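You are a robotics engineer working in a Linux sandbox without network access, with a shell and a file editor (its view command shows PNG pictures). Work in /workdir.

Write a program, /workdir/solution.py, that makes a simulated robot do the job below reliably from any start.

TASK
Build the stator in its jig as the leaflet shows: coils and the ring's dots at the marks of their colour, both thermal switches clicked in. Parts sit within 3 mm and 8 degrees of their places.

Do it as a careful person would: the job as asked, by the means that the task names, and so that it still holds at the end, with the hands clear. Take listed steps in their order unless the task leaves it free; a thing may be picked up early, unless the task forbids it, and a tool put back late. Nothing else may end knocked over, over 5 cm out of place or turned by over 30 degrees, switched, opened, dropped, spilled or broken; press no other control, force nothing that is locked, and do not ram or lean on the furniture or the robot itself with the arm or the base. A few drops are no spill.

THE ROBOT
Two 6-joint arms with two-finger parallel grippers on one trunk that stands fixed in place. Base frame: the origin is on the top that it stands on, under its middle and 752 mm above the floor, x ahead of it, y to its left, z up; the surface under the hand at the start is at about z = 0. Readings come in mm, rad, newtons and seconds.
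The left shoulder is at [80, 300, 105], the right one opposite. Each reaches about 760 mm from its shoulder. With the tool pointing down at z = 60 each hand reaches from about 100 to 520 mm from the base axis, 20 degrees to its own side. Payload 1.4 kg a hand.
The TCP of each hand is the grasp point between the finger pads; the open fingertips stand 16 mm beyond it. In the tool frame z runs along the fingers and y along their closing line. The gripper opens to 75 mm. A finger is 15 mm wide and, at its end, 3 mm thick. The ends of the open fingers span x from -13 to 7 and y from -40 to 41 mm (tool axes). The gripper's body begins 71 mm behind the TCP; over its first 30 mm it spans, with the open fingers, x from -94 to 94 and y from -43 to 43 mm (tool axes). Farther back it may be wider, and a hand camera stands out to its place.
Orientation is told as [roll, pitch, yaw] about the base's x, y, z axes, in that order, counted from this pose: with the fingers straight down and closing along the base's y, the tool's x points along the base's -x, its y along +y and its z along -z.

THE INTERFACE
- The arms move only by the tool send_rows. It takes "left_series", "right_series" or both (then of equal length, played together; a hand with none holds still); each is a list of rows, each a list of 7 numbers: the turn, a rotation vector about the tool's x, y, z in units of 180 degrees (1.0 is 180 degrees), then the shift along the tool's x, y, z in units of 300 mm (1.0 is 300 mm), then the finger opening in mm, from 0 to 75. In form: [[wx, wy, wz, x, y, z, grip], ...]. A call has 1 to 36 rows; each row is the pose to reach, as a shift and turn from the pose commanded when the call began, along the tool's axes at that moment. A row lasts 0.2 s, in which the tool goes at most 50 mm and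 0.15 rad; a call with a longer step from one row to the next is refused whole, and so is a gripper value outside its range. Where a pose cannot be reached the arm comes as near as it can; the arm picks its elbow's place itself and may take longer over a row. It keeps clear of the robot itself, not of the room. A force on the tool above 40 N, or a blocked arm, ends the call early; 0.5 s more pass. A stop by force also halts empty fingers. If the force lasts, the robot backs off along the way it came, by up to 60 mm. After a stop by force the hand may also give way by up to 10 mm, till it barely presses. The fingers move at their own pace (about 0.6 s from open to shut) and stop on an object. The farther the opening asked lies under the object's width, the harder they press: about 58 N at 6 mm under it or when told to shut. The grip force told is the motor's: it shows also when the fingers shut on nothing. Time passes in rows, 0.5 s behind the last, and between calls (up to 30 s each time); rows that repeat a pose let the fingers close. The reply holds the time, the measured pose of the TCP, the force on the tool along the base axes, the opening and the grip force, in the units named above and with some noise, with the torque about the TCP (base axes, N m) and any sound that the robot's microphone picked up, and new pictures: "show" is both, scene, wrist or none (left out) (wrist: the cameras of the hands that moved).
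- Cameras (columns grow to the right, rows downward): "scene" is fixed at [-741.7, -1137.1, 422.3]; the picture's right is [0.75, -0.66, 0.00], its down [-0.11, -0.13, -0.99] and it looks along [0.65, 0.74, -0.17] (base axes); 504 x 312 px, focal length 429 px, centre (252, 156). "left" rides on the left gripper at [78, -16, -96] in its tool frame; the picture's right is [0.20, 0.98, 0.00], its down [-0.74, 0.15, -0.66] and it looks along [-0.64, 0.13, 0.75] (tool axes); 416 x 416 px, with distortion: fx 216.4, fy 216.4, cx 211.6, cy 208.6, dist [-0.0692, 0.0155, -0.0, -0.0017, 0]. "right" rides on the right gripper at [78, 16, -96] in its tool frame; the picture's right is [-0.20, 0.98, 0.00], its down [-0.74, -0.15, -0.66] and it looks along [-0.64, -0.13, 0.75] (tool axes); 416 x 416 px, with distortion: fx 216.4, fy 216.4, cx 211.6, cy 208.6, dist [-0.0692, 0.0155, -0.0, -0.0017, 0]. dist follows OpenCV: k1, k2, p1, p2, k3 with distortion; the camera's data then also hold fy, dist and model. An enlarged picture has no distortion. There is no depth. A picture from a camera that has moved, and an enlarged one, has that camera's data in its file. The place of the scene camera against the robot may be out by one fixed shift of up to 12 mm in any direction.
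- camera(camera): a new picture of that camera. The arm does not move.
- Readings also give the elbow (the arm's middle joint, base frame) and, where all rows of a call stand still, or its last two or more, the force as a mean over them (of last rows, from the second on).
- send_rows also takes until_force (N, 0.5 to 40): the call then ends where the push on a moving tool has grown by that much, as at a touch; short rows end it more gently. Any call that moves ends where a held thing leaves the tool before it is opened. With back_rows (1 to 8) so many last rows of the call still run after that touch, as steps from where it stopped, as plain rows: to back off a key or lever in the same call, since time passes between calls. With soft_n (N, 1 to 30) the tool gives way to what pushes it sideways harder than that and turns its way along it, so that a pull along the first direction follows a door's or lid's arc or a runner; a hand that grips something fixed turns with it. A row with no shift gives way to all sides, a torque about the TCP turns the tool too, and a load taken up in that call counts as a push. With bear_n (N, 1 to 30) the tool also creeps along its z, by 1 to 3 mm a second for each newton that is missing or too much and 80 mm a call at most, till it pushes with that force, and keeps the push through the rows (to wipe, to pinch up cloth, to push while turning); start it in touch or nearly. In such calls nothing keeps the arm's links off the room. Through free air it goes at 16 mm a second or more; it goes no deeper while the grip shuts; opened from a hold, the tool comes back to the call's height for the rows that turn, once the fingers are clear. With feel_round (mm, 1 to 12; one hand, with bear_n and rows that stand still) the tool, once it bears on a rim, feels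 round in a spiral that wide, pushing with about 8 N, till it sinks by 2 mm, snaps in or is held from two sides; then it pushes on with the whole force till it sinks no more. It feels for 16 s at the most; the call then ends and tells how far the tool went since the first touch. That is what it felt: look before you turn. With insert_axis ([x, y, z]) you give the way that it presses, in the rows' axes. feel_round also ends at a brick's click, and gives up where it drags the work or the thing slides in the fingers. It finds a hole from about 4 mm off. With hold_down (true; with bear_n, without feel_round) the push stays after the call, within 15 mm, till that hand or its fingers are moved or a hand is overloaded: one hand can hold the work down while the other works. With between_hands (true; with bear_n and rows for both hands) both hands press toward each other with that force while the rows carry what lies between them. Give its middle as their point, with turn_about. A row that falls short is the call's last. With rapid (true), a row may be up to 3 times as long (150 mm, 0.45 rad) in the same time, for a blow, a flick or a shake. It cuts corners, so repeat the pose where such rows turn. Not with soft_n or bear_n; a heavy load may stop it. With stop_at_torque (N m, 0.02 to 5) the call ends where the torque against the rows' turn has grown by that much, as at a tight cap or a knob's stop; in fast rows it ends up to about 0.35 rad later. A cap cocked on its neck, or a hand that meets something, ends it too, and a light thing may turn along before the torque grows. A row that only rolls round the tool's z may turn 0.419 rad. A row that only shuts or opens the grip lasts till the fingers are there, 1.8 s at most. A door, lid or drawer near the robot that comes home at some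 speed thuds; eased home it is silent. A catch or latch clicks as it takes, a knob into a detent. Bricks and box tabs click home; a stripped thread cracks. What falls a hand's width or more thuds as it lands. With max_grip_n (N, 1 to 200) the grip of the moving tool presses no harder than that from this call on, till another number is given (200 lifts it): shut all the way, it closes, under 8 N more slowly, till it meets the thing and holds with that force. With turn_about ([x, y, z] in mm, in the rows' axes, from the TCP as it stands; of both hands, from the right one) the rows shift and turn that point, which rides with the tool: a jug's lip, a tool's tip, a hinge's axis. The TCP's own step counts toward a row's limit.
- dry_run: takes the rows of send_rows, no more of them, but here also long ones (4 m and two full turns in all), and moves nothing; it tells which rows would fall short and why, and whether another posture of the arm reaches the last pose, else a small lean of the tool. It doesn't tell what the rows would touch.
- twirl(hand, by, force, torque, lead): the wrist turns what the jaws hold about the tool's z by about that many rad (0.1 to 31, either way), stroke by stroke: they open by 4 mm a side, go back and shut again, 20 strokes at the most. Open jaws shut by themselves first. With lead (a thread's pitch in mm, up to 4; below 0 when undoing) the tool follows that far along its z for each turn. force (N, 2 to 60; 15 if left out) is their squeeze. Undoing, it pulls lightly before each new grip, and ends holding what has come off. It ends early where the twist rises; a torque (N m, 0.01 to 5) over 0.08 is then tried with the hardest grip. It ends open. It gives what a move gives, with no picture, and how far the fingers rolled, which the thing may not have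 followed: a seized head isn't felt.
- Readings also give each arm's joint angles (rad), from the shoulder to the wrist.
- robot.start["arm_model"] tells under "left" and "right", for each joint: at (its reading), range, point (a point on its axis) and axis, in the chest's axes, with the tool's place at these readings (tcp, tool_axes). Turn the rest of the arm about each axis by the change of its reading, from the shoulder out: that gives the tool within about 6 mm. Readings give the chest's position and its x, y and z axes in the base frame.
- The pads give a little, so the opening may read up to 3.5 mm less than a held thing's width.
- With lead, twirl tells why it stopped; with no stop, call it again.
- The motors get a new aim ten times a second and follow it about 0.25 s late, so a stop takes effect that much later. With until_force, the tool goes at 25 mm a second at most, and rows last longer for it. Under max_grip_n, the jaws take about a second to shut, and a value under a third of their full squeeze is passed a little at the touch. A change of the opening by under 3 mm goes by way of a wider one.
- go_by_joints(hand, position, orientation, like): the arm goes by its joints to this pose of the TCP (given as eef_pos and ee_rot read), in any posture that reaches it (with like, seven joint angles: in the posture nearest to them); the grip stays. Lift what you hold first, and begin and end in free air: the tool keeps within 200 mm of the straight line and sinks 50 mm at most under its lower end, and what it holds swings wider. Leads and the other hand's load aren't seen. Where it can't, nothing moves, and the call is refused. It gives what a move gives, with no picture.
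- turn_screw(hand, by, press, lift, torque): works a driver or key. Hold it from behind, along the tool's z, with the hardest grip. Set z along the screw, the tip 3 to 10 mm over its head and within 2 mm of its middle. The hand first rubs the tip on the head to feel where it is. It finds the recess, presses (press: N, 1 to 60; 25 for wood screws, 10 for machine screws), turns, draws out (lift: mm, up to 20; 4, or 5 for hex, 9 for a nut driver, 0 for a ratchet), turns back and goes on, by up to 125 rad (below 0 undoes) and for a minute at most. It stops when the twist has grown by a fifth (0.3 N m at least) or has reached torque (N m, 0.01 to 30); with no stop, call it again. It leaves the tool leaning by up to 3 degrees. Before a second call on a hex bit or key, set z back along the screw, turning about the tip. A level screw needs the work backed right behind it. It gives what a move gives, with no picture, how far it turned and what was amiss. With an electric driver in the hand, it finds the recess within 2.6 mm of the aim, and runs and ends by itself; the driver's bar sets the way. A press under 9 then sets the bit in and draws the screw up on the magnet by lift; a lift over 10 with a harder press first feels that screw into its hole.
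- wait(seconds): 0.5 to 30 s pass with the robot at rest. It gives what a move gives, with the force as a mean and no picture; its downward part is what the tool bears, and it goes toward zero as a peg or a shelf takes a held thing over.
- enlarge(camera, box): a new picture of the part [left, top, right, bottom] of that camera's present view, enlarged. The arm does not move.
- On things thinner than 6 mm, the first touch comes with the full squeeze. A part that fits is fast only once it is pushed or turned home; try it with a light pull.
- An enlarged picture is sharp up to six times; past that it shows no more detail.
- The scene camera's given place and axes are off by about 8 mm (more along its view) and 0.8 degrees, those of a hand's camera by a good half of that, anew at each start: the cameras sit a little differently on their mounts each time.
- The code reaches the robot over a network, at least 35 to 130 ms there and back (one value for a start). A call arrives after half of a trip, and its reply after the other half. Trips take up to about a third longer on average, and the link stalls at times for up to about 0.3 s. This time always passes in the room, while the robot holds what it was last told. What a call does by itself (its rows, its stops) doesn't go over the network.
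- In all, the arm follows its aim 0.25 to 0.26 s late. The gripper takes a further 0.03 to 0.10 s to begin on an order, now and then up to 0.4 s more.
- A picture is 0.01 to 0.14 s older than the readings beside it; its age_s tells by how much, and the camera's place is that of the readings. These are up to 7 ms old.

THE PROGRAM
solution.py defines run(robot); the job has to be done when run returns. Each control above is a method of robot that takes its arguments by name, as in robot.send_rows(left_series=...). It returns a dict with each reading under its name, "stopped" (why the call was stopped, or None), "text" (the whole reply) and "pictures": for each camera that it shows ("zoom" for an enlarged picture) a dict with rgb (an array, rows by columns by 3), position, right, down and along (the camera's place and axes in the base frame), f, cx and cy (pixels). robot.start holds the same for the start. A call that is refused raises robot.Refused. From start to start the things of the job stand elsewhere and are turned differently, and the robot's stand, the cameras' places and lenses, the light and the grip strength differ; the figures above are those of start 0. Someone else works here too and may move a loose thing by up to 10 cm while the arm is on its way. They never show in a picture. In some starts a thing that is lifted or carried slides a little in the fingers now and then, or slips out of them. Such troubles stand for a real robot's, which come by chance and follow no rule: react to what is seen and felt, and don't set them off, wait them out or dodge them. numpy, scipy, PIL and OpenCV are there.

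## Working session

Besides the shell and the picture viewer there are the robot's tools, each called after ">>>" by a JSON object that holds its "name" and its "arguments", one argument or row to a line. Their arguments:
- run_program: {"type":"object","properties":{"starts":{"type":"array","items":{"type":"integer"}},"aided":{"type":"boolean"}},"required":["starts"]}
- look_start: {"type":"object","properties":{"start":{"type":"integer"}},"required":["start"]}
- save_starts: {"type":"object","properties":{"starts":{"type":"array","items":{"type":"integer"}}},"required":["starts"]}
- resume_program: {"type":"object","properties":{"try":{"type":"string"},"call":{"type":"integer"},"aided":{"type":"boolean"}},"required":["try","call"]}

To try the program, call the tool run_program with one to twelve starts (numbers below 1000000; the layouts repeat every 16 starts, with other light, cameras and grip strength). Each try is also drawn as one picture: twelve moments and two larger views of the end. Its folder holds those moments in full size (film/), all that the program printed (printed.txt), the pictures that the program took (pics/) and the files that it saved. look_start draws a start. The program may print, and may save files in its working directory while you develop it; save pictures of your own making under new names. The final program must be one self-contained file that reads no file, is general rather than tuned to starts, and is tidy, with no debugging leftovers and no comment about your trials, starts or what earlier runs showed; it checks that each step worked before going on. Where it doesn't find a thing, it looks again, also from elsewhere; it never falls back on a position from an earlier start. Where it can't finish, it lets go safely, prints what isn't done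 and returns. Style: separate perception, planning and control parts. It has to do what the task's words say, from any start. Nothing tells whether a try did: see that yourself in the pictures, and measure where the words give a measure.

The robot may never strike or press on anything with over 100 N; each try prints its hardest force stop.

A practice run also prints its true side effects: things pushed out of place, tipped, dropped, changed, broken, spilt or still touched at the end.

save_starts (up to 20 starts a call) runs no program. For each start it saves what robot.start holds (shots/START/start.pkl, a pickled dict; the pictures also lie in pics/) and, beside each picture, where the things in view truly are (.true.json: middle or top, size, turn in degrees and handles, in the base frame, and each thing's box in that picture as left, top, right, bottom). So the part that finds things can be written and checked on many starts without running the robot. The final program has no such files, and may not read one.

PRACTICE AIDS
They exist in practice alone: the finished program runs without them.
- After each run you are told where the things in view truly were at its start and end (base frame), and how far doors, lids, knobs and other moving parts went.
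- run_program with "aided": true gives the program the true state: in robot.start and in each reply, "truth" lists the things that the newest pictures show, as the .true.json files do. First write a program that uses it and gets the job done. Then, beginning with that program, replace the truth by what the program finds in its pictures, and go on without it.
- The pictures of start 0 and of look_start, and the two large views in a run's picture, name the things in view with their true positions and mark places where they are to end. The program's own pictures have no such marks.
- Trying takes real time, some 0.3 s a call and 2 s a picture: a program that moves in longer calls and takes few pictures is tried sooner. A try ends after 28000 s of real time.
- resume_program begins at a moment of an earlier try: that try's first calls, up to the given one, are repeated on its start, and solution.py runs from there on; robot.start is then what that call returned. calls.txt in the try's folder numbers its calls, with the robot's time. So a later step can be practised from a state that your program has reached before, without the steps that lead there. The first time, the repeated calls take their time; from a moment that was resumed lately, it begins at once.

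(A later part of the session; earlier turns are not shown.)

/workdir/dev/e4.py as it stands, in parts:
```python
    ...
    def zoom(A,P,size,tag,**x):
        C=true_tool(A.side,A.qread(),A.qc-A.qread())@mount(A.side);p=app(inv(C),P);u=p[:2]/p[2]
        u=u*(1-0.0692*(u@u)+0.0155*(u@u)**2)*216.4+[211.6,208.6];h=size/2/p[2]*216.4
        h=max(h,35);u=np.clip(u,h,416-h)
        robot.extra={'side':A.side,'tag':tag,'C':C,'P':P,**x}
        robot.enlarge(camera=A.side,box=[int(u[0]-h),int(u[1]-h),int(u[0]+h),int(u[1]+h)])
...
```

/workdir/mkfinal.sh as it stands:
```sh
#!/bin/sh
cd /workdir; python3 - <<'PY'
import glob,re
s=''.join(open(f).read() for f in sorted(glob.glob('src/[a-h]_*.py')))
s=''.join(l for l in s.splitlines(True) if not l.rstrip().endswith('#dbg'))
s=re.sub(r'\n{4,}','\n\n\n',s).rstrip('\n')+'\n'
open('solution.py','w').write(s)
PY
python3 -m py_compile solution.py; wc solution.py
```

>>> {"name": "run_program", "arguments": {
  "starts": [0,1,5,6,10,13]
}}

```text
start 0: the program ran to its end; ended at 6 s after 6 calls; force stops 0; side effects: none; picture: runs/053_start0/film.png
truly, at the start (base frame, mm): stator yoke middle [411.0, 198.0, 14.0], turned -94.0 degrees; red coil middle [177.0, 90.0, 32.0], turned 35.0 degrees; slot wedge middle [400.0, -130.0, 33.0], turned 0.0 degrees; yellow coil middle [402.0, 425.0, 32.0], turned 76.0 degrees; slot wedge middle [400.0, -166.0, 33.0], turned 0.0 degrees; blue coil middle [204.0, 248.0, 32.0], turned 138.0 degrees; slot wedge middle [400.0, -202.0, 33.0], turned 0.0 degrees; red coil middle [397.0, 333.0, 32.0], turned -31.0 degrees; slot wedge middle [400.0, -238.0, 33.0], turned 0.0 degrees; yellow coil middle [280.0, 263.0, 32.0], turned -1.0 degrees; slot wedge middle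 [400.0, -274.0, 33.0], turned 0.0 degrees; blue coil middle [330.0, 326.0, 32.0], turned 78.0 degrees; slot wedge middle [400.0, -310.0, 33.0], turned 0.0 degrees; link ring middle [188.0, -112.0, 12.0], turned -120.0 degrees; thermal switch middle [293.0, -284.0, 12.0], turned 45.0 degrees; wire spool middle [700.0, -420.0, 50.0], turned -82.0 degrees
truly, at the end (base frame, mm): stator yoke middle [411.0, 198.0, 14.0], turned -94.0 degrees; red coil middle [177.0, 90.0, 32.0], turned 35.0 degrees; slot wedge middle [400.0, -130.0, 33.0], turned 0.0 degrees; yellow coil middle [402.0, 425.0, 32.0], turned 76.0 degrees; slot wedge middle [400.0, -166.0, 33.0], turned 0.0 degrees; blue coil middle [204.0, 248.0, 32.0], turned 138.0 degrees; slot wedge middle [400.0, -202.0, 33.0], turned 0.0 degrees; red coil middle [397.0, 333.0, 32.0], turned -31.0 degrees; slot wedge middle [400.0, -238.0, 33.0], turned 0.0 degrees; yellow coil middle [280.0, 263.0, 32.0], turned -1.0 degrees; slot wedge middle [400.0, -274.0, 33.0], turned 0.0 degrees; blue coil middle [330.0, 326.0, 32.0], turned 78.0 degrees; slot wedge middle [400.0, -310.0, 33.0], turned 0.0 degrees; link ring middle [188.0, -112.0, 12.0], turned -120.0 degrees; thermal switch middle [293.0, -284.0, 12.0], turned 45.0 degrees; leaflet middle [616.0, -20.0, 133.0], turned -98.0 degrees
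[0.55 0.12 1.13 1.2  1.59 0.04]

start 1: the program ran to its end; ended at 6 s after 6 calls; force stops 0; side effects: none; picture: runs/053_start1/film.png
truly, at the start (base frame, mm): stator yoke middle [359.0, 100.0, 14.0], turned -94.0 degrees; red coil middle [187.0, 61.0, 32.0], turned -174.0 degrees; slot wedge middle [350.0, -230.0, 33.0], turned 0.0 degrees; yellow coil middle [392.0, 276.0, 32.0], turned 98.0 degrees; slot wedge middle [350.0, -266.0, 33.0], turned 0.0 degrees; blue coil middle [45.0, 168.0, 32.0], turned 168.0 degrees; slot wedge middle [350.0, -302.0, 33.0], turned 0.0 degrees; red coil middle [314.0, 274.0, 32.0], turned -132.0 degrees; slot wedge middle [350.0, -338.0, 33.0], turned 0.0 degrees; yellow coil middle [132.0, 60.0, 32.0], turned -36.0 degrees; slot wedge middle [350.0, -374.0, 33.0], turned 0.0 degrees; blue coil middle [173.0, 317.0, 32.0], turned 104.0 degrees; slot wedge middle [350.0, -410.0, 33.0], turned 0.0 degrees; link ring middle [224.0, -257.0, 12.0], turned 13.0 degrees; thermal switch middle [257.0, -335.0, 12.0], turned 112.0 degrees; leaflet middle [577.0, -100.0, 133.0], turned -98.0 degrees
truly, at the end (base frame, mm): stator yoke middle [359.0, 100.0, 14.0], turned -94.0 degrees; red coil middle [187.0, 61.0, 32.0], turned -174.0 degrees; slot wedge middle [350.0, -230.0, 33.0], turned 0.0 degrees; yellow coil middle [392.0, 276.0, 32.0], turned 98.0 degrees; slot wedge middle [350.0, -266.0, 33.0], turned 0.0 degrees; blue coil middle [45.0, 168.0, 32.0], turned 168.0 degrees; slot wedge middle [350.0, -302.0, 33.0], turned 0.0 degrees; red coil middle [314.0, 274.0, 32.0], turned -132.0 degrees; slot wedge middle [350.0, -338.0, 33.0], turned 0.0 degrees; yellow coil middle [132.0,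 60.0, 32.0], turned -36.0 degrees; slot wedge middle [350.0, -374.0, 33.0], turned 0.0 degrees; blue coil middle [173.0, 317.0, 32.0], turned 104.0 degrees; slot wedge middle [350.0, -410.0, 33.0], turned 0.0 degrees; link ring middle [224.0, -257.0, 12.0], turned 13.0 degrees; thermal switch middle [257.0, -335.0, 12.0], turned 112.0 degrees; leaflet middle [577.0, -100.0, 133.0], turned -98.0 degrees
[0.56 0.11 1.14 1.19 1.6  0.04]

start 5: the program ran to its end; ended at 6 s after 6 calls; force stops 0; side effects: none; picture: runs/053_start5/film.png
truly, at the start (base frame, mm): stator yoke middle [390.0, 284.0, 14.0], turned -16.0 degrees; red coil middle [107.0, 111.0, 32.0], turned 17.0 degrees; slot wedge middle [400.0, -80.0, 33.0], turned 0.0 degrees; yellow coil middle [498.0, 439.0, 32.0], turned -176.0 degrees; slot wedge middle [400.0, -116.0, 33.0], turned 0.0 degrees; blue coil middle [226.0, 406.0, 32.0], turned -142.0 degrees; slot wedge middle [400.0, -152.0, 33.0], turned 0.0 degrees; red coil middle [393.0, 439.0, 32.0], turned -107.0 degrees; slot wedge middle [400.0, -188.0, 33.0], turned 0.0 degrees; yellow coil middle [239.0, 301.0, 32.0], turned -15.0 degrees; slot wedge middle [400.0, -224.0, 33.0], turned 0.0 degrees; blue coil middle [233.0, 536.0, 32.0], turned 28.0 degrees; slot wedge middle [400.0, -260.0, 33.0], turned 0.0 degrees; thermal switch middle [220.0, -115.0, 12.0], turned 137.0 degrees; thermal switch middle [334.0, -197.0, 12.0], turned 63.0 degrees; leaflet middle [624.0, 139.0, 133.0], turned -88.0 degrees
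truly, at the end (base frame, mm): stator yoke middle [390.0, 284.0, 14.0], turned -16.0 degrees; red coil middle [107.0, 111.0, 32.0], turned 17.0 degrees; slot wedge middle [400.0, -80.0, 33.0], turned 0.0 degrees; slot wedge middle [400.0, -116.0, 33.0], turned 0.0 degrees; blue coil middle [226.0, 406.0, 32.0], turned -142.0 degrees; slot wedge middle [400.0, -152.0, 33.0], turned 0.0 degrees; slot wedge middle [400.0, -188.0, 33.0], turned 0.0 degrees; yellow coil middle [239.0, 301.0, 32.0], turned -15.0 degrees; slot wedge middle [400.0, -224.0, 33.0], turned 0.0 degrees; blue coil middle [233.0, 536.0, 32.0], turned 28.0 degrees; slot wedge middle [400.0, -260.0, 33.0], turned 0.0 degrees; thermal switch middle [220.0, -115.0, 12.0], turned 137.0 degrees; thermal switch middle [334.0, -197.0, 12.0], turned 63.0 degrees; leaflet middle [624.0, 139.0, 133.0], turned -88.0 degrees; wire spool middle [700.0, -370.0, 50.0], turned -82.0 degrees
[0.55 0.11 1.14 1.19 1.6  0.04]

start 6: the program ran to its end; ended at 6 s after 6 calls; force stops 0; side effects: none; picture: runs/053_start6/film.png
truly, at the start (base frame, mm): stator yoke middle [397.0, 98.0, 14.0], turned 77.0 degrees; red coil middle [171.0, -34.0, 32.0], turned -41.0 degrees; slot wedge middle [400.0, -230.0, 33.0], turned 0.0 degrees; yellow coil middle [300.0, 385.0, 32.0], turned 108.0 degrees; slot wedge middle [400.0, -266.0, 33.0], turned 0.0 degrees; blue coil middle [228.0, 248.0, 32.0], turned 2.0 degrees; slot wedge middle [400.0, -302.0, 33.0], turned 0.0 degrees; red coil middle [230.0, 98.0, 32.0], turned -60.0 degrees; slot wedge middle [400.0, -338.0, 33.0], turned 0.0 degrees; yellow coil middle [293.0, 189.0, 32.0], turned 20.0 degrees; slot wedge middle [400.0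, -374.0, 33.0], turned 0.0 degrees; blue coil middle [293.0, 315.0, 32.0], turned 157.0 degrees; slot wedge middle [400.0, -410.0, 33.0], turned 0.0 degrees; link ring middle [291.0, -186.0, 12.0], turned -136.0 degrees; thermal switch middle [349.0, -400.0, 12.0], turned -164.0 degrees; leaflet middle [624.0, -126.0, 133.0], turned -98.0 degrees
truly, at the end (base frame, mm): stator yoke middle [397.0, 98.0, 14.0], turned 77.0 degrees; red coil middle [171.0, -34.0, 32.0], turned -41.0 degrees; slot wedge middle [400.0, -230.0, 33.0], turned 0.0 degrees; yellow coil middle [300.0, 385.0, 32.0], turned 108.0 degrees; slot wedge middle [400.0, -266.0, 33.0], turned 0.0 degrees; blue coil middle [228.0, 248.0, 32.0], turned 2.0 degrees; slot wedge middle [400.0, -302.0, 33.0], turned 0.0 degrees; red coil middle [230.0, 98.0, 32.0], turned -60.0 degrees; slot wedge middle [400.0, -338.0, 33.0], turned 0.0 degrees; yellow coil middle [293.0, 189.0, 32.0], turned 20.0 degrees; slot wedge middle [400.0, -374.0, 33.0], turned 0.0 degrees; blue coil middle [293.0, 315.0, 32.0], turned 157.0 degrees; slot wedge middle [400.0, -410.0, 33.0], turned 0.0 degrees; link ring middle [291.0, -186.0, 12.0], turned -136.0 degrees; thermal switch middle [349.0, -400.0, 12.0], turned -164.0 degrees; leaflet middle [624.0, -126.0, 133.0], turned -98.0 degrees
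[0.56 0.11 1.13 1.2  1.6  0.04]

start 10: the program ran to its end; ended at 5 s after 6 calls; force stops 0; side effects: none; picture: runs/053_start10/film.png
truly, at the start (base frame, mm): stator yoke middle [501.0, 339.0, 14.0], turned 88.0 degrees; red coil middle [282.0, 189.0, 32.0], turned -13.0 degrees; slot wedge middle [400.0, -130.0, 33.0], turned 0.0 degrees; yellow coil middle [504.0, 443.0, 32.0], turned -62.0 degrees; slot wedge middle [400.0, -166.0, 33.0], turned 0.0 degrees; blue coil middle [220.0, 411.0, 32.0], turned 115.0 degrees; slot wedge middle [400.0, -202.0, 33.0], turned 0.0 degrees; red coil middle [374.0, 340.0, 32.0], turned 16.0 degrees; slot wedge middle [400.0, -238.0, 33.0], turned 0.0 degrees; yellow coil middle [299.0, 266.0, 32.0], turned -123.0 degrees; slot wedge middle [400.0, -274.0, 33.0], turned 0.0 degrees; blue coil middle [140.0, 362.0, 32.0], turned -62.0 degrees; slot wedge middle [400.0, -310.0, 33.0], turned 0.0 degrees; thermal switch middle [307.0, -240.0, 12.0], turned -33.0 degrees; leaflet middle [573.0, 6.0, 133.0], turned -89.0 degrees; wire spool middle [700.0, -420.0, 50.0], turned -82.0 degrees
truly, at the end (base frame, mm): red coil middle [282.0, 189.0, 32.0], turned -13.0 degrees; slot wedge middle [400.0, -130.0, 33.0], turned 0.0 degrees; slot wedge middle [400.0, -166.0, 33.0], turned 0.0 degrees; blue coil middle [220.0, 411.0, 32.0], turned 115.0 degrees; slot wedge middle [400.0, -202.0, 33.0], turned 0.0 degrees; red coil middle [374.0, 340.0, 32.0], turned 16.0 degrees; slot wedge middle [400.0, -238.0, 33.0], turned 0.0 degrees; yellow coil middle [299.0, 266.0, 32.0], turned -123.0 degrees; slot wedge middle [400.0, -274.0, 33.0], turned 0.0 degrees; blue coil middle [140.0, 362.0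, 32.0], turned -62.0 degrees; slot wedge middle [400.0, -310.0, 33.0], turned 0.0 degrees; thermal switch middle [307.0, -240.0, 12.0], turned -33.0 degrees; leaflet middle [573.0, 6.0, 133.0], turned -89.0 degrees; wire spool middle [700.0, -420.0, 50.0], turned -82.0 degrees
[0.55 0.12 1.13 1.19 1.59 0.04]

start 13: the program ran to its end; ended at 6 s after 6 calls; force stops 0; side effects: none; picture: runs/053_start13/film.png
truly, at the start (base frame, mm): stator yoke middle [370.0, 185.0, 14.0], turned -173.0 degrees; slot wedge middle [400.0, -130.0, 33.0], turned 0.0 degrees; yellow coil middle [264.0, 388.0, 32.0], turned 107.0 degrees; slot wedge middle [400.0, -166.0, 33.0], turned 0.0 degrees; blue coil middle [302.0, 302.0, 32.0], turned -11.0 degrees; slot wedge middle [400.0, -202.0, 33.0], turned 0.0 degrees; red coil middle [368.0, 293.0, 32.0], turned 92.0 degrees; slot wedge middle [400.0, -238.0, 33.0], turned 0.0 degrees; yellow coil middle [77.0, 141.0, 32.0], turned -177.0 degrees; slot wedge middle [400.0, -274.0, 33.0], turned 0.0 degrees; blue coil middle [272.0, 488.0, 32.0], turned -42.0 degrees; slot wedge middle [400.0, -310.0, 33.0], turned 0.0 degrees; link ring middle [174.0, -105.0, 12.0], turned -134.0 degrees; thermal switch middle [133.0, -252.0, 12.0], turned 5.0 degrees; thermal switch middle [485.0, -347.0, 12.0], turned -77.0 degrees; leaflet middle [612.0, 57.0, 133.0], turned -77.0 degrees
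truly, at the end (base frame, mm): stator yoke middle [370.0, 185.0, 14.0], turned -173.0 degrees; slot wedge middle [400.0, -130.0, 33.0], turned 0.0 degrees; yellow coil middle [264.0, 388.0, 32.0], turned 107.0 degrees; slot wedge middle [400.0, -166.0, 33.0], turned 0.0 degrees; blue coil middle [302.0, 302.0, 32.0], turned -11.0 degrees; slot wedge middle [400.0, -202.0, 33.0], turned 0.0 degrees; red coil middle [368.0, 293.0, 32.0], turned 92.0 degrees; slot wedge middle [400.0, -238.0, 33.0], turned 0.0 degrees; yellow coil middle [77.0, 141.0, 32.0], turned -177.0 degrees; slot wedge middle [400.0, -274.0, 33.0], turned 0.0 degrees; blue coil middle [272.0, 488.0, 32.0], turned -42.0 degrees; slot wedge middle [400.0, -310.0, 33.0], turned 0.0 degrees; link ring middle [174.0, -105.0, 12.0], turned -134.0 degrees; thermal switch middle [133.0, -252.0, 12.0], turned 5.0 degrees; thermal switch middle [485.0, -347.0, 12.0], turned -77.0 degrees; leaflet middle [612.0, 57.0, 133.0], turned -77.0 degrees
[0.55 0.12 1.13 1.19 1.59 0.04]
```

```bash
cd /workdir && python3 - <<'E'
import glob,cv2,numpy as np
ims=[]
for d in sorted(glob.glob('/workdir/runs/053_*')):
    f=sorted(glob.glob(d+'/pics/*zoom.png'))[-1]
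    im=cv2.resize(cv2.imread(f)[::-1,::-1],(560,560),interpolation=cv2.INTER_CUBIC).copy();cv2.putText(im,d[-8:],(3,16),0,.55,(0,0,255),1);ims.append(im)
cv2.imwrite('/workdir/pics/m.png',np.vstack([np.hstack(ims[i:i+3]) for i in range(0,len(ims),3)]))
E
./mkfinal.sh
```

```text
  2430  16153 129629 solution.py
```

View /workdir/pics/m.png

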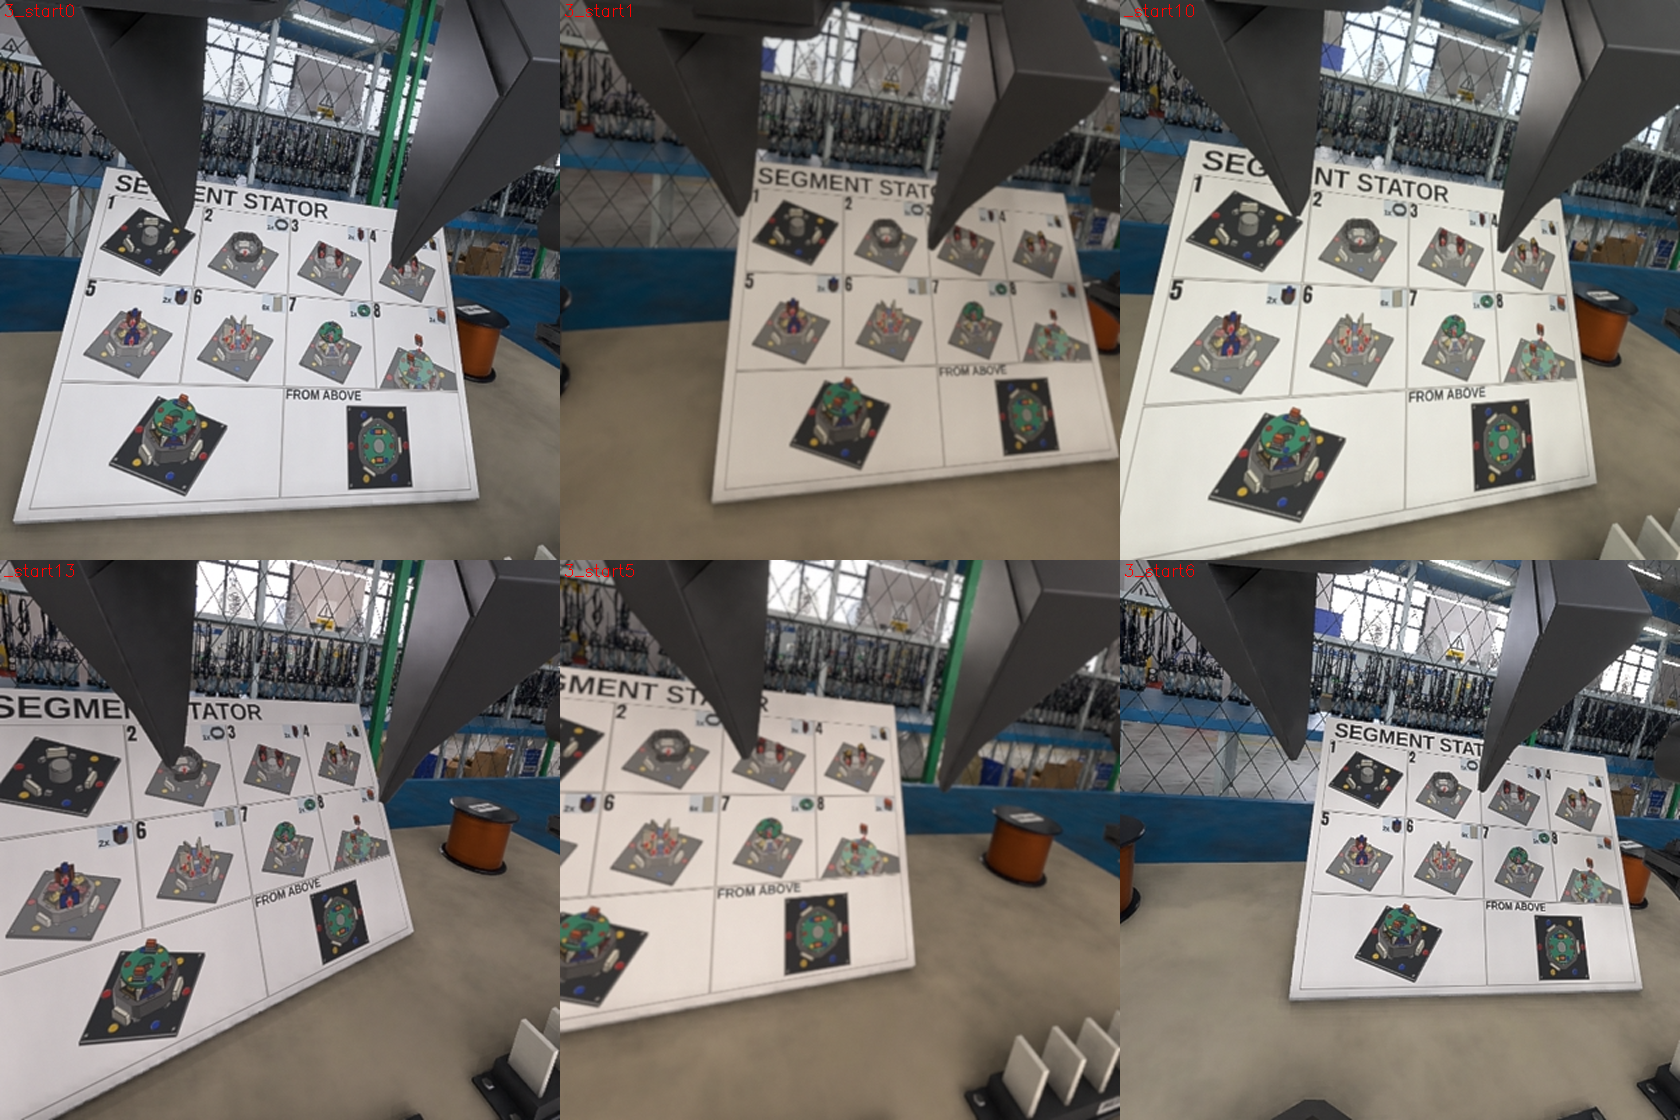

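```bash
cd /workdir && cat dev/ed.py; python3 dev/lint.py; awk 'length>132 {print FILENAME": "FNR": "length": "$0}' src/*.py | grep -v '#dbg' | wc -l;  awk 'length>120' solution.py | wc -l; awk 'length>132 {print FILENAME": "FNR": "length": "$0}' src/*.py | grep -v '#dbg'
```

```text
import re
def sub(f,a,b):
    f='/workdir/src/'+f;s=open(f).read();assert s.count(a)==1,(f,s.count(a),a);open(f,'w').write(s.replace(a,b))
def redef(f,name,text,indent=''):
    """replace a def/class (at that indent) by text"""
    f='/workdir/src/'+f;s=open(f).read()
    m=re.search(r'^%s(def|class) %s\b.*\n(?:(?:%s[ ].*)?\n)*'%(indent,name,indent),s,re.M);assert m,name
    old=m.group(0);tail='\n'*(len(old)-len(old.rstrip('\n')))
    open(f,'w').write(s[:m.start()]+(text.strip('\n')+tail if text else '')+s[m.end():])
def add(f,text):
    f='/workdir/src/'+f;s=open(f).read();open(f,'w').write(s.rstrip('\n')+'\n\n'+('' if text.lstrip('\n').startswith(' ') else '\n')+text.strip('\n')+'\n\n\n')
long 698 141
long 1099 145
long 1550 141
long 1895 147
2398 print(f'{kind}: {failure}')
2414 print(f'withdrawing: {failure}')
2427 print(f'giving up: {failure}')
2430 print('not done: ' + ', '.join(left_over) if left_over else 'the stator is built')
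23
102
src/c_arm.py: 87: 140:     EXPECTED = np.r_[0, 0, 0, 0, -0.9 * DEG, np.zeros(7), np.array([0, .045, .07, .33, .85, 0, -.175, -.03, -.012, -.02, -.06, -.05]) * DEG,
src/d_perception.py: 194: 138:     points, pixels, normals, steps, faint = visible_edges(picture, [(body, origin @ pose) for body, pose in movers] + others, len(movers))
src/d_perception.py: 200: 133:     merit = sum(share * cv2.dilate(merit, np.ones((1, 2 * int(2 * slack * scale) + 1))) for share, slack in ((0.6, 0.7), (0.4, 0.3)))
src/d_perception.py: 223: 141:     tolls = 0.15 * (slides > 0) + 0.01 * slides + 0.02 * np.maximum(rises, 0) + (0.1 if may_have_turned else 0.3) * (turns > 0) + 0.3 * turns
src/d_perception.py: 353: 133:     return max((settle([picture], full, start, others, ON_THE_BENCH, least_shown=1) for start in starts), key=lambda entry: entry[1])
src/d_perception.py: 410: 137:     """Of the two poses in which a fallen wedge covers the same place, that in which its cut corners show darker than the square ones."""
src/d_perception.py: 412: 134:         corners = (box(-11.6, 11.6, 0, 0, 0.6, 0.6) + 2.3 * Y * np.sign(apply(inverse(pose), picture.eye)[1]) for picture in pictures)
src/d_perception.py: 422: 135:         motion = search_edges((picture, seat, [(body, np.eye(4))], picture.hand + others), lifts, certainty(1, 1, 3, .01, .01, .02))[0]
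src/d_perception.py: 423: 135:         results.append(settle(pictures, [(body, np.eye(4))], seat @ motion, others, certainty(1, 1, 2, .01, .01, .02), (1, 0.6), 0.12))
src/d_perception.py: 553: 140:     signs = [('ring', 'green', ['green'], 14, 500, 6000), ('switch', 'orange', ['orange', 'copper', 'red', 'yellow', 'brass'], 12, 35, 450),
src/e_planning.py: 55: 145: COLLAR_GRIPS = [Grip(turn(X, np.pi) @ turn(Z, direction * DEG) @ shift(-1, 0, 2.7) @ turn(Y, 46 * DEG) @ frame(DOWN) @ shift(*-PAD), 37, 0, True)
src/e_planning.py: 112: 136:                   + side_grips((0, 0, 54), 90, 24.2, 1.7, RIGHTING + LEVEL, 2) + side_grips((0, 0, 29), 90, 24.2, 1.7, (70, 90, 110), 2)
src/e_planning.py: 337: 134:             steps.append(next((joints for joints in options if joints is not None and self_gap(joints, opening) >= least), steps[-1]))
src/e_planning.py: 425: 135:         lifts = [lift for lift in (0, 10, 20, 30) if lift == 0 or self.is_seat and grip.is_sideways and lift < self.part.sort.rim - 15]
src/e_planning.py: 426: 133:         cost, self.lifts[way] = min((lift / 10 + clearance_cost(self.bench, side, self.others, shift(z=lift) @ self.pose @ grip.tool,
src/e_planning.py: 506: 141:         cost = posture_cost(models[side], pose @ grip.tool @ skewed, grip.width + 10) + abs(angle) / 10 + part.tolls.get((side, grip.key), 0)
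src/e_planning.py: 510: 133:         if cost < least and (cost := cost + clearance_cost(bench, side, others, pose @ grip.tool @ skewed, grip.width + 10)) < least:
src/e_planning.py: 542: 133:             if cost < np.inf and all(clearance_cost(bench, model.side, bench.low_things(part), tool, opening) < 2 for tool in tools):
src/f_control.py: 140: 136:         self.play([self.holding(joints) + self.pushing(joints, point, force) + SHAKE * dither * (-1) ** (k // 2) * (k < len(forces) - 1)
src/g_job.py: 116: 147:         outlines = [clue for clue in dark_outlines(picture, picture.hand) if cast(known, picture.eye, unit(clue[1] - picture.eye)[None])[3][0] < 0]
src/g_job.py: 216: 140:                 is_known = any(part.kind == lost and np.linalg.norm(point - part.centre) < part.body.radius for part in bench.parts[count:])
src/g_job.py: 217: 133:                 if lost in wanted() and not is_known and all(lost != other or apart(point, place) > 20 for other, place in examined):
src/g_job.py: 287: 135:         view = picture, picture.tool @ shift(*PAD), [(body, shift(*-PAD) @ load.pose)], picture.hand + self.bench.low_things(load.part)
```

```bash
cd /workdir && awk 'length>120 {print FILENAME":"FNR": "$0}' src/*.py | grep -v '#dbg' | sed 's/src\///; s/_[a-z]*\.py//'
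```

```text
b:115:                  (box(-8.96, 8.96, -5.96, 5.96, 44.8, 57.7), colour, 1), (box(-1, 6.95, -0.9, 0.9, 57.7, 63), 'brass', 1.5)])
b:123:         return [(prism([inner[k], outer[k], outer[k - 1], inner[k - 1]], bottom, top), 'green', spacing) for k in range(count)]
b:143: WEDGE = Body([(np.vstack([box(-12.1, 12.1, -2.34, 2.34, 2, 57.4), box(-10.6, 10.6, -2.34, 2.34, 0, 2)[:4]]), 'white', 1)])
b:144: SWITCH = Body([(box(-7.9, 7.9, -3.95, 3.95, 0, 12.7), 'tin', 2.5), (box(-7.9, 7.9, -3.95, 3.95, 12.7, 23.2), 'orange', 1)])
c:69:     return min((np.linalg.norm(from_base, axis=1) - radii).min(), from_rod(points[1], points[2])[:len(balls)].min() - 31,
c:76:     centres = np.array([(points[1] + points[2]) / 2, (points[2] + points[3]) / 2, points[3], apply(tool, (-40, 0, -110))])
c:87:     EXPECTED = np.r_[0, 0, 0, 0, -0.9 * DEG, np.zeros(7), np.array([0, .045, .07, .33, .85, 0, -.175, -.03, -.012, -.02, -.06, -.05]) * DEG,
c:90:                    np.array([1e-3, .02, .03, .12, .2, .03, .025, .02, .01, .01, .02, .02]) * DEG, 1, 1, 1.5, .005, .005, .005]
d:109:     reach, paints, normals, _ = cast(scene, picture.eye, np.vstack([sights, unit(sights + aside), unit(sights - aside)]))
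d:114:     keep = ((reach[:len(points)] > np.linalg.norm(points - picture.eye, axis=1) - 0.3) & (np.linalg.norm(across, axis=1) > 0.25)
d:124:     """Offsets along the normals within a span of pixels; at each, the strength of the expected step in colour and its likeness."""
d:141:     merit = ((here >= before) & (here > after) & (likeness > 0.5)) * here * likeness * np.exp(-0.75 * (offsets / span) ** 2)
d:149:     slope = np.stack([((picture.project(points + 0.01 * axis) - pixels) * normals).sum(1) / 0.01 for axis in origin[:3, :3].T], 1)
d:194:     points, pixels, normals, steps, faint = visible_edges(picture, [(body, origin @ pose) for body, pose in movers] + others, len(movers))
d:198:     offsets, strength, likeness = edge_profiles(picture, pixels, normals, steps, faint, min(abs(moves).max(), 20 * scale) + 1)
d:200:     merit = sum(share * cv2.dilate(merit, np.ones((1, 2 * int(2 * slack * scale) + 1))) for share, slack in ((0.6, 0.7), (0.4, 0.3)))
d:217:     """How a held body has moved between the pads: hardly at all, unless a slide or a turn explains the picture clearly better."""
d:223:     tolls = 0.15 * (slides > 0) + 0.01 * slides + 0.02 * np.maximum(rises, 0) + (0.1 if may_have_turned else 0.3) * (turns > 0) + 0.3 * turns
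d:227:     motion, _, share = fit_edges([view], certainty(along, .15, along, .002, about, .002), (1.2, 0.8, 0.6, 0.6), twists[best])
d:266:     free, tints = (reach > np.linalg.norm(point - picture.eye) - 10) & picture.inside(pixels), tint(picture.sample(pixels))
d:327:     motion, _, share = fit_edges([(picture, origin, movers, picture.hand + others) for picture in pictures], prior, spans)
d:335:     return pose, share * np.clip(agreement @ shown / (shown.sum() + 1e-6) / 0.55, 0, 1) * min(1, shown.max() / least_shown)
d:351:     starts = [settle([picture], bare, pose @ shift(y=step), others, ON_THE_BENCH, (12, 8, 5, 3))[0] for step in range(-30, 31, 10)]
d:353:     return max((settle([picture], full, start, others, ON_THE_BENCH, least_shown=1) for start in starts), key=lambda entry: entry[1])
d:363:         poses = [frame(rotation, point - rotation @ body.centre) for rotation in turns if rotation[2, 2] >= np.cos(most_tilt)]
d:365:             poses = best_distinct(match_poses(picture, bodies, poses, point, span, picture.hand + others), count, 2 * spread)
d:380:         aside, twists = unit(np.cross(sight, other_sight)), twist_grid(np.arange(-25, 25, 0.7), np.arange(-2, 2.1), 0, 0, 0, 0)
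d:395:     bodies, errors, others = [(body, np.eye(4))], np.random.default_rng(0).normal(size=(20, 3)), low_things + tall_things
d:402:             results += [refined(start, *pictures[::(-1) ** k], ANYHOW) for k, start in enumerate(stirred(best()[0], 6 * DEG))]
d:410:     """Of the two poses in which a fallen wedge covers the same place, that in which its cut corners show darker than the square ones."""
d:412:         corners = (box(-11.6, 11.6, 0, 0, 0.6, 0.6) + 2.3 * Y * np.sign(apply(inverse(pose), picture.eye)[1]) for picture in pictures)
d:413:         return sum(picture.sample(picture.project(apply(pose, spots))[None]).sum() for picture, spots in zip(pictures, corners))
d:422:         motion = search_edges((picture, seat, [(body, np.eye(4))], picture.hand + others), lifts, certainty(1, 1, 3, .01, .01, .02))[0]
d:423:         results.append(settle(pictures, [(body, np.eye(4))], seat @ motion, others, certainty(1, 1, 2, .01, .01, .02), (1, 0.6), 0.12))
d:452:             step = np.linalg.solve(slope.T @ slope + certainty(30, 30, 10, .05, .05, .3), slope.T @ (pixels - now).ravel())
d:467:             if marks[0] == 'red' and (expected is None or marks == expected[1] and angle_between(start, expected[0]) < 30 * DEG):
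d:478:     views = [(picture, picture.pose @ inverse(mount), hand_scene(np.eye(4), picture.opening), []) for picture in pictures]
d:531:     merits = [('yoke', 0.0, share(masks['dark'], abs(radius - 47) < 7, 0.4) - share(masks['dark'], abs(radius - 80) < 12, 0.2)
d:546:     """Places where the colour of some kinds of part shows and the known things do not explain it: (kind, point, no heading)."""
d:553:     signs = [('ring', 'green', ['green'], 14, 500, 6000), ('switch', 'orange', ['orange', 'copper', 'red', 'yellow', 'brass'], 12, 35, 450),
d:565:     spots = point * (1, 1, 0) + np.vstack([prism(circle(share * radius, 24), 0, 0)[:24] for share in (0.2, 0.4, 0.6, 0.8, 1)])
e:20:         self.key = width, *np.round(apply(tool, PAD) / 8), *np.round(2 * tool[:3, 1:3].ravel())  # the same for like grips
e:25:     return [Grip(shift(*point) @ turn(Z, direction * DEG) @ turn(Y, -pitch * DEG) @ frame(DOWN) @ shift(*-PAD), width, cost, False)
e:42:     return [Grip(pose @ grip.tool, width, cost, True) for grip in side_grips((0, 0, 0), 0, width, depth, range(48, 133, step))]
e:55: COLLAR_GRIPS = [Grip(turn(X, np.pi) @ turn(Z, direction * DEG) @ shift(-1, 0, 2.7) @ turn(Y, 46 * DEG) @ frame(DOWN) @ shift(*-PAD), 37, 0, True)
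e:83:         return [grip for grip in self.all_grips if gap(hand_bulk(grip.tool, grip.width + 1.5), [(self.body, np.eye(4))], 1) > -1]
e:93:         return toe, shift(*self.slack * (1, side), self.rim) @ turn(X, -side * self.lean[1], toe) @ turn(Y, self.lean[0], toe)
e:98:                ((10.4, 0, 23), X, Y, 36.4, 6), ((5, 11, 23), Y, Z, 46, 3.5), ((5, -11, 23), Y, Z, 46, 3.5)]  # the winding
e:102:                         for grip in top_grips(turned(np.array([45.5, 8 * side, 20]), 60 * k), [60 * k - 90 * side], 11)]),
e:105:                  + side_grips((0, 0, 56.5), 0, 12, 6, RIGHTING + LEVEL) + side_grips((0, 0, 56.5), 90, 18, 2, RIGHTING + LEVEL)
e:112:                   + side_grips((0, 0, 54), 90, 24.2, 1.7, RIGHTING + LEVEL, 2) + side_grips((0, 0, 29), 90, 24.2, 1.7, (70, 90, 110), 2)
e:124:                    rests=(((0, 0, -1), 0), ((0, 1, 0), 0), ((1, 0, 0), 0), ((0, 0, 1), np.inf)), last_resorts=box_grips(SWITCH))}
e:150:         """Its pose, never below the bench; for the yoke also the like pose that brings another of its sides to the toe."""
e:205:         out = np.hypot(*apply(inverse(self.jig), np.vstack([apply(pose, body.corners) for body, pose in hand]))[:, :2].T).max()
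e:259:     """The tool moved as nearly upward as it can go with a part between its open fingers, or half way toward its own axis."""
e:304:         tool = looking_at(model, centre, random.uniform(200, 380), bearing_to(model.side, centre) + random.uniform(-1.5, 1.5),
e:336:             options = (reach(model, shift(*pull * inward) @ tool, 20 * DEG, pivot) for pull in (0, 4, -4, 10, -10, 20, -20))
e:337:             steps.append(next((joints for joints in options if joints is not None and self_gap(joints, opening) >= least), steps[-1]))
e:361:     detours = [joints for joints in detours if joints is not None and bench.is_in_bounds(hand_bulk(model.tool(joints), opening))]
e:419:         self.costs = np.array([posture_cost(models[side], pose @ grip.tool, grip.width + self.spare, 0 if is_seat else 10 * DEG)
e:420:                                + (grip.cost + toll) / 2 + 5 * (is_seat and grip.is_sideways) for side, grip in self.ways])
e:425:         lifts = [lift for lift in (0, 10, 20, 30) if lift == 0 or self.is_seat and grip.is_sideways and lift < self.part.sort.rim - 15]
e:426:         cost, self.lifts[way] = min((lift / 10 + clearance_cost(self.bench, side, self.others, shift(z=lift) @ self.pose @ grip.tool,
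e:441:     """The first carry of the cheapest chain from one of some starts, by way of stops on the bench, to a seat; or None."""
e:483:         plans = [[cheapest_move([start], [seat]) for start, seat in zip(starts, order)] for order in (seats, seats[::-1])]
e:506:         cost = posture_cost(models[side], pose @ grip.tool @ skewed, grip.width + 10) + abs(angle) / 10 + part.tolls.get((side, grip.key), 0)
e:510:         if cost < least and (cost := cost + clearance_cost(bench, side, others, pose @ grip.tool @ skewed, grip.width + 10)) < least:
e:526:     """Where and how a part in the fingers can be set on the bench, or None; at a pinch, in a pose from which it topples."""
e:534:     poses.append((15, toppling(turn(Y, OVERTURN * (load.grip in COLLAR_GRIPS)) @ frame(DOWN)), [np.eye(4), BACKING_OUT]))
e:542:             if cost < np.inf and all(clearance_cost(bench, model.side, bench.low_things(part), tool, opening) < 2 for tool in tools):
e:550:         scene = hand_bulk(shift(z=-depth) @ tool, load.grip.width) + [(load.part.body, shift(z=-depth) @ tool @ load.pose)]
f:65:         return joints + self.trim + self.pushing(joints, apply(self.load.pose, part.body.centre), share * part.sort.weight * Z)
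f:84:                 if all(np.linalg.norm(a[:3, 3] - b[:3, 3]) < 42 and angle_between(a, b) < 0.135 for a, b in zip(tools, tools[1:])):
f:114:         commands = [self.holding(joints) + FRICTION * np.tanh(step / (0.2 * DEG)) for joints, step in zip(waypoints, steps)]
f:140:         self.play([self.holding(joints) + self.pushing(joints, point, force) + SHAKE * dither * (-1) ** (k // 2) * (k < len(forces) - 1)
g:9: SNUG = [(.2, 4), (.4, 4), (.6, 4), (.8, 4), *[(1, 4)] * 5, (.7, 5), (.5, 6), *[(.3, 7)] * 4]  # the share of the pull, and the push
g:49:         if opening is not None and opening > arm.width + 3 and lowest(hand_scene(arm.tool, 0)) < self.bench.ceiling() - 8:
g:113:         """What the arm's view hints at, by dark outlines and by the colours of some kinds: (kind, point, heading or None)."""
g:116:         outlines = [clue for clue in dark_outlines(picture, picture.hand) if cast(known, picture.eye, unit(clue[1] - picture.eye)[None])[3][0] < 0]
g:117:         return [clue for clue in outlines + colour_patches(picture, known, kinds) if apart(clue[1], bench.jig[:3, 3]) < WORK_RADIUS]
g:125:             pose, sureness = locate(arm.look(point, 2 * body.radius + 50), body, poses, point, 27, self.bench.low_things())
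g:138:                     and all(apart(point, part.centre) > 25 for part in bench.parts) and apart(point, bench.jig[:3, 3]) > 90)
g:165:         """Takes the arms over the bench, first near and then far, for as long as that is needed; yields each at each station."""
g:206:         """Looks for the parts that have gone astray, first round where the last one was; tells whether a kind is complete."""
g:216:                 is_known = any(part.kind == lost and np.linalg.norm(point - part.centre) < part.body.radius for part in bench.parts[count:])
g:217:                 if lost in wanted() and not is_known and all(lost != other or apart(point, place) > 20 for other, place in examined):
g:228:                 for part in [part for part in bench.parts[:count] if not part.seated and apart(part.centre, spot) < 120]:
g:238:                     self.examine(arm, kind, min([spot] + [apply(seat, self.body_of(kind).centre) for seat in bench.seats(kind)],
g:250:         return colour_agreement(lens, [(part.body, part.pose)], hand_scene(tool, arm.width) + self.bench.low_things(part))[1] > 0.65
g:257:             prior = certainty(.9, .9, .35, .0015, .0015, .014) if part.rests_level else certainty(.9, .9, .9, .01, .01, .014)
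g:287:         view = picture, picture.tool @ shift(*PAD), [(body, shift(*-PAD) @ load.pose)], picture.hand + self.bench.low_things(load.part)
g:326:         motion, _, share = search_edges((picture, world @ part.pose, [(part.body, np.eye(4))], picture.hand + others), lifts,
g:360:         is_low = part.pose[2, 2] < 0.5 and lowest(hand_scene(tool_at(0), opening)) < lowest([(part.body, part.pose)]) + 2
g:361:         if grip.is_sideways and is_low or grip in COLLAR_GRIPS:  # little to hold it by: the fingertips go down till they touch
g:362:             arm.bear(arm.joints_for(tool_at(0) @ shift(*aim)), FINGERTIP * Z, [-force * Z for force in (1, 2, 2, 2, 2)], 0.5)
g:371:         start, arm.load = arm.tool, Load(part, grip, from_twist(slip * (1, 0, 1, 0, 1, 0)))  # the pads have squared it up
g:398:         if not is_vacant(picture, centre, load.part.body.radius, picture.hand + [(load.part.body, picture.tool @ load.pose)]):
g:420:         tool = shift(z=min(highest([(part.body, part.pose)]), apply(tool, PAD)[2] + 9) - lowest(hand_scene(tool, 0)[:2])) @ tool
g:424:         arm.bear(arm.joints_for(world @ tool), FINGERTIP * Z, [-1.3 * part.sort.push * share * Z for share in PRESS], 0.5)
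g:512:             return self.part.clicked or goal == self.release_height and self.offset()[2] < goal + max(2.5, self.sort.rim / 8)
g:577:             goal = parking_pose(arm.model, cell.bench, arm.load) if arm.load.parkings <= 3 and not arm.has_lost_hold else None
g:646:     for step in [functools.partial(free_hands, cell)] + [functools.partial(cell.park, arm) for arm in cell.arms_in_turn]:
```

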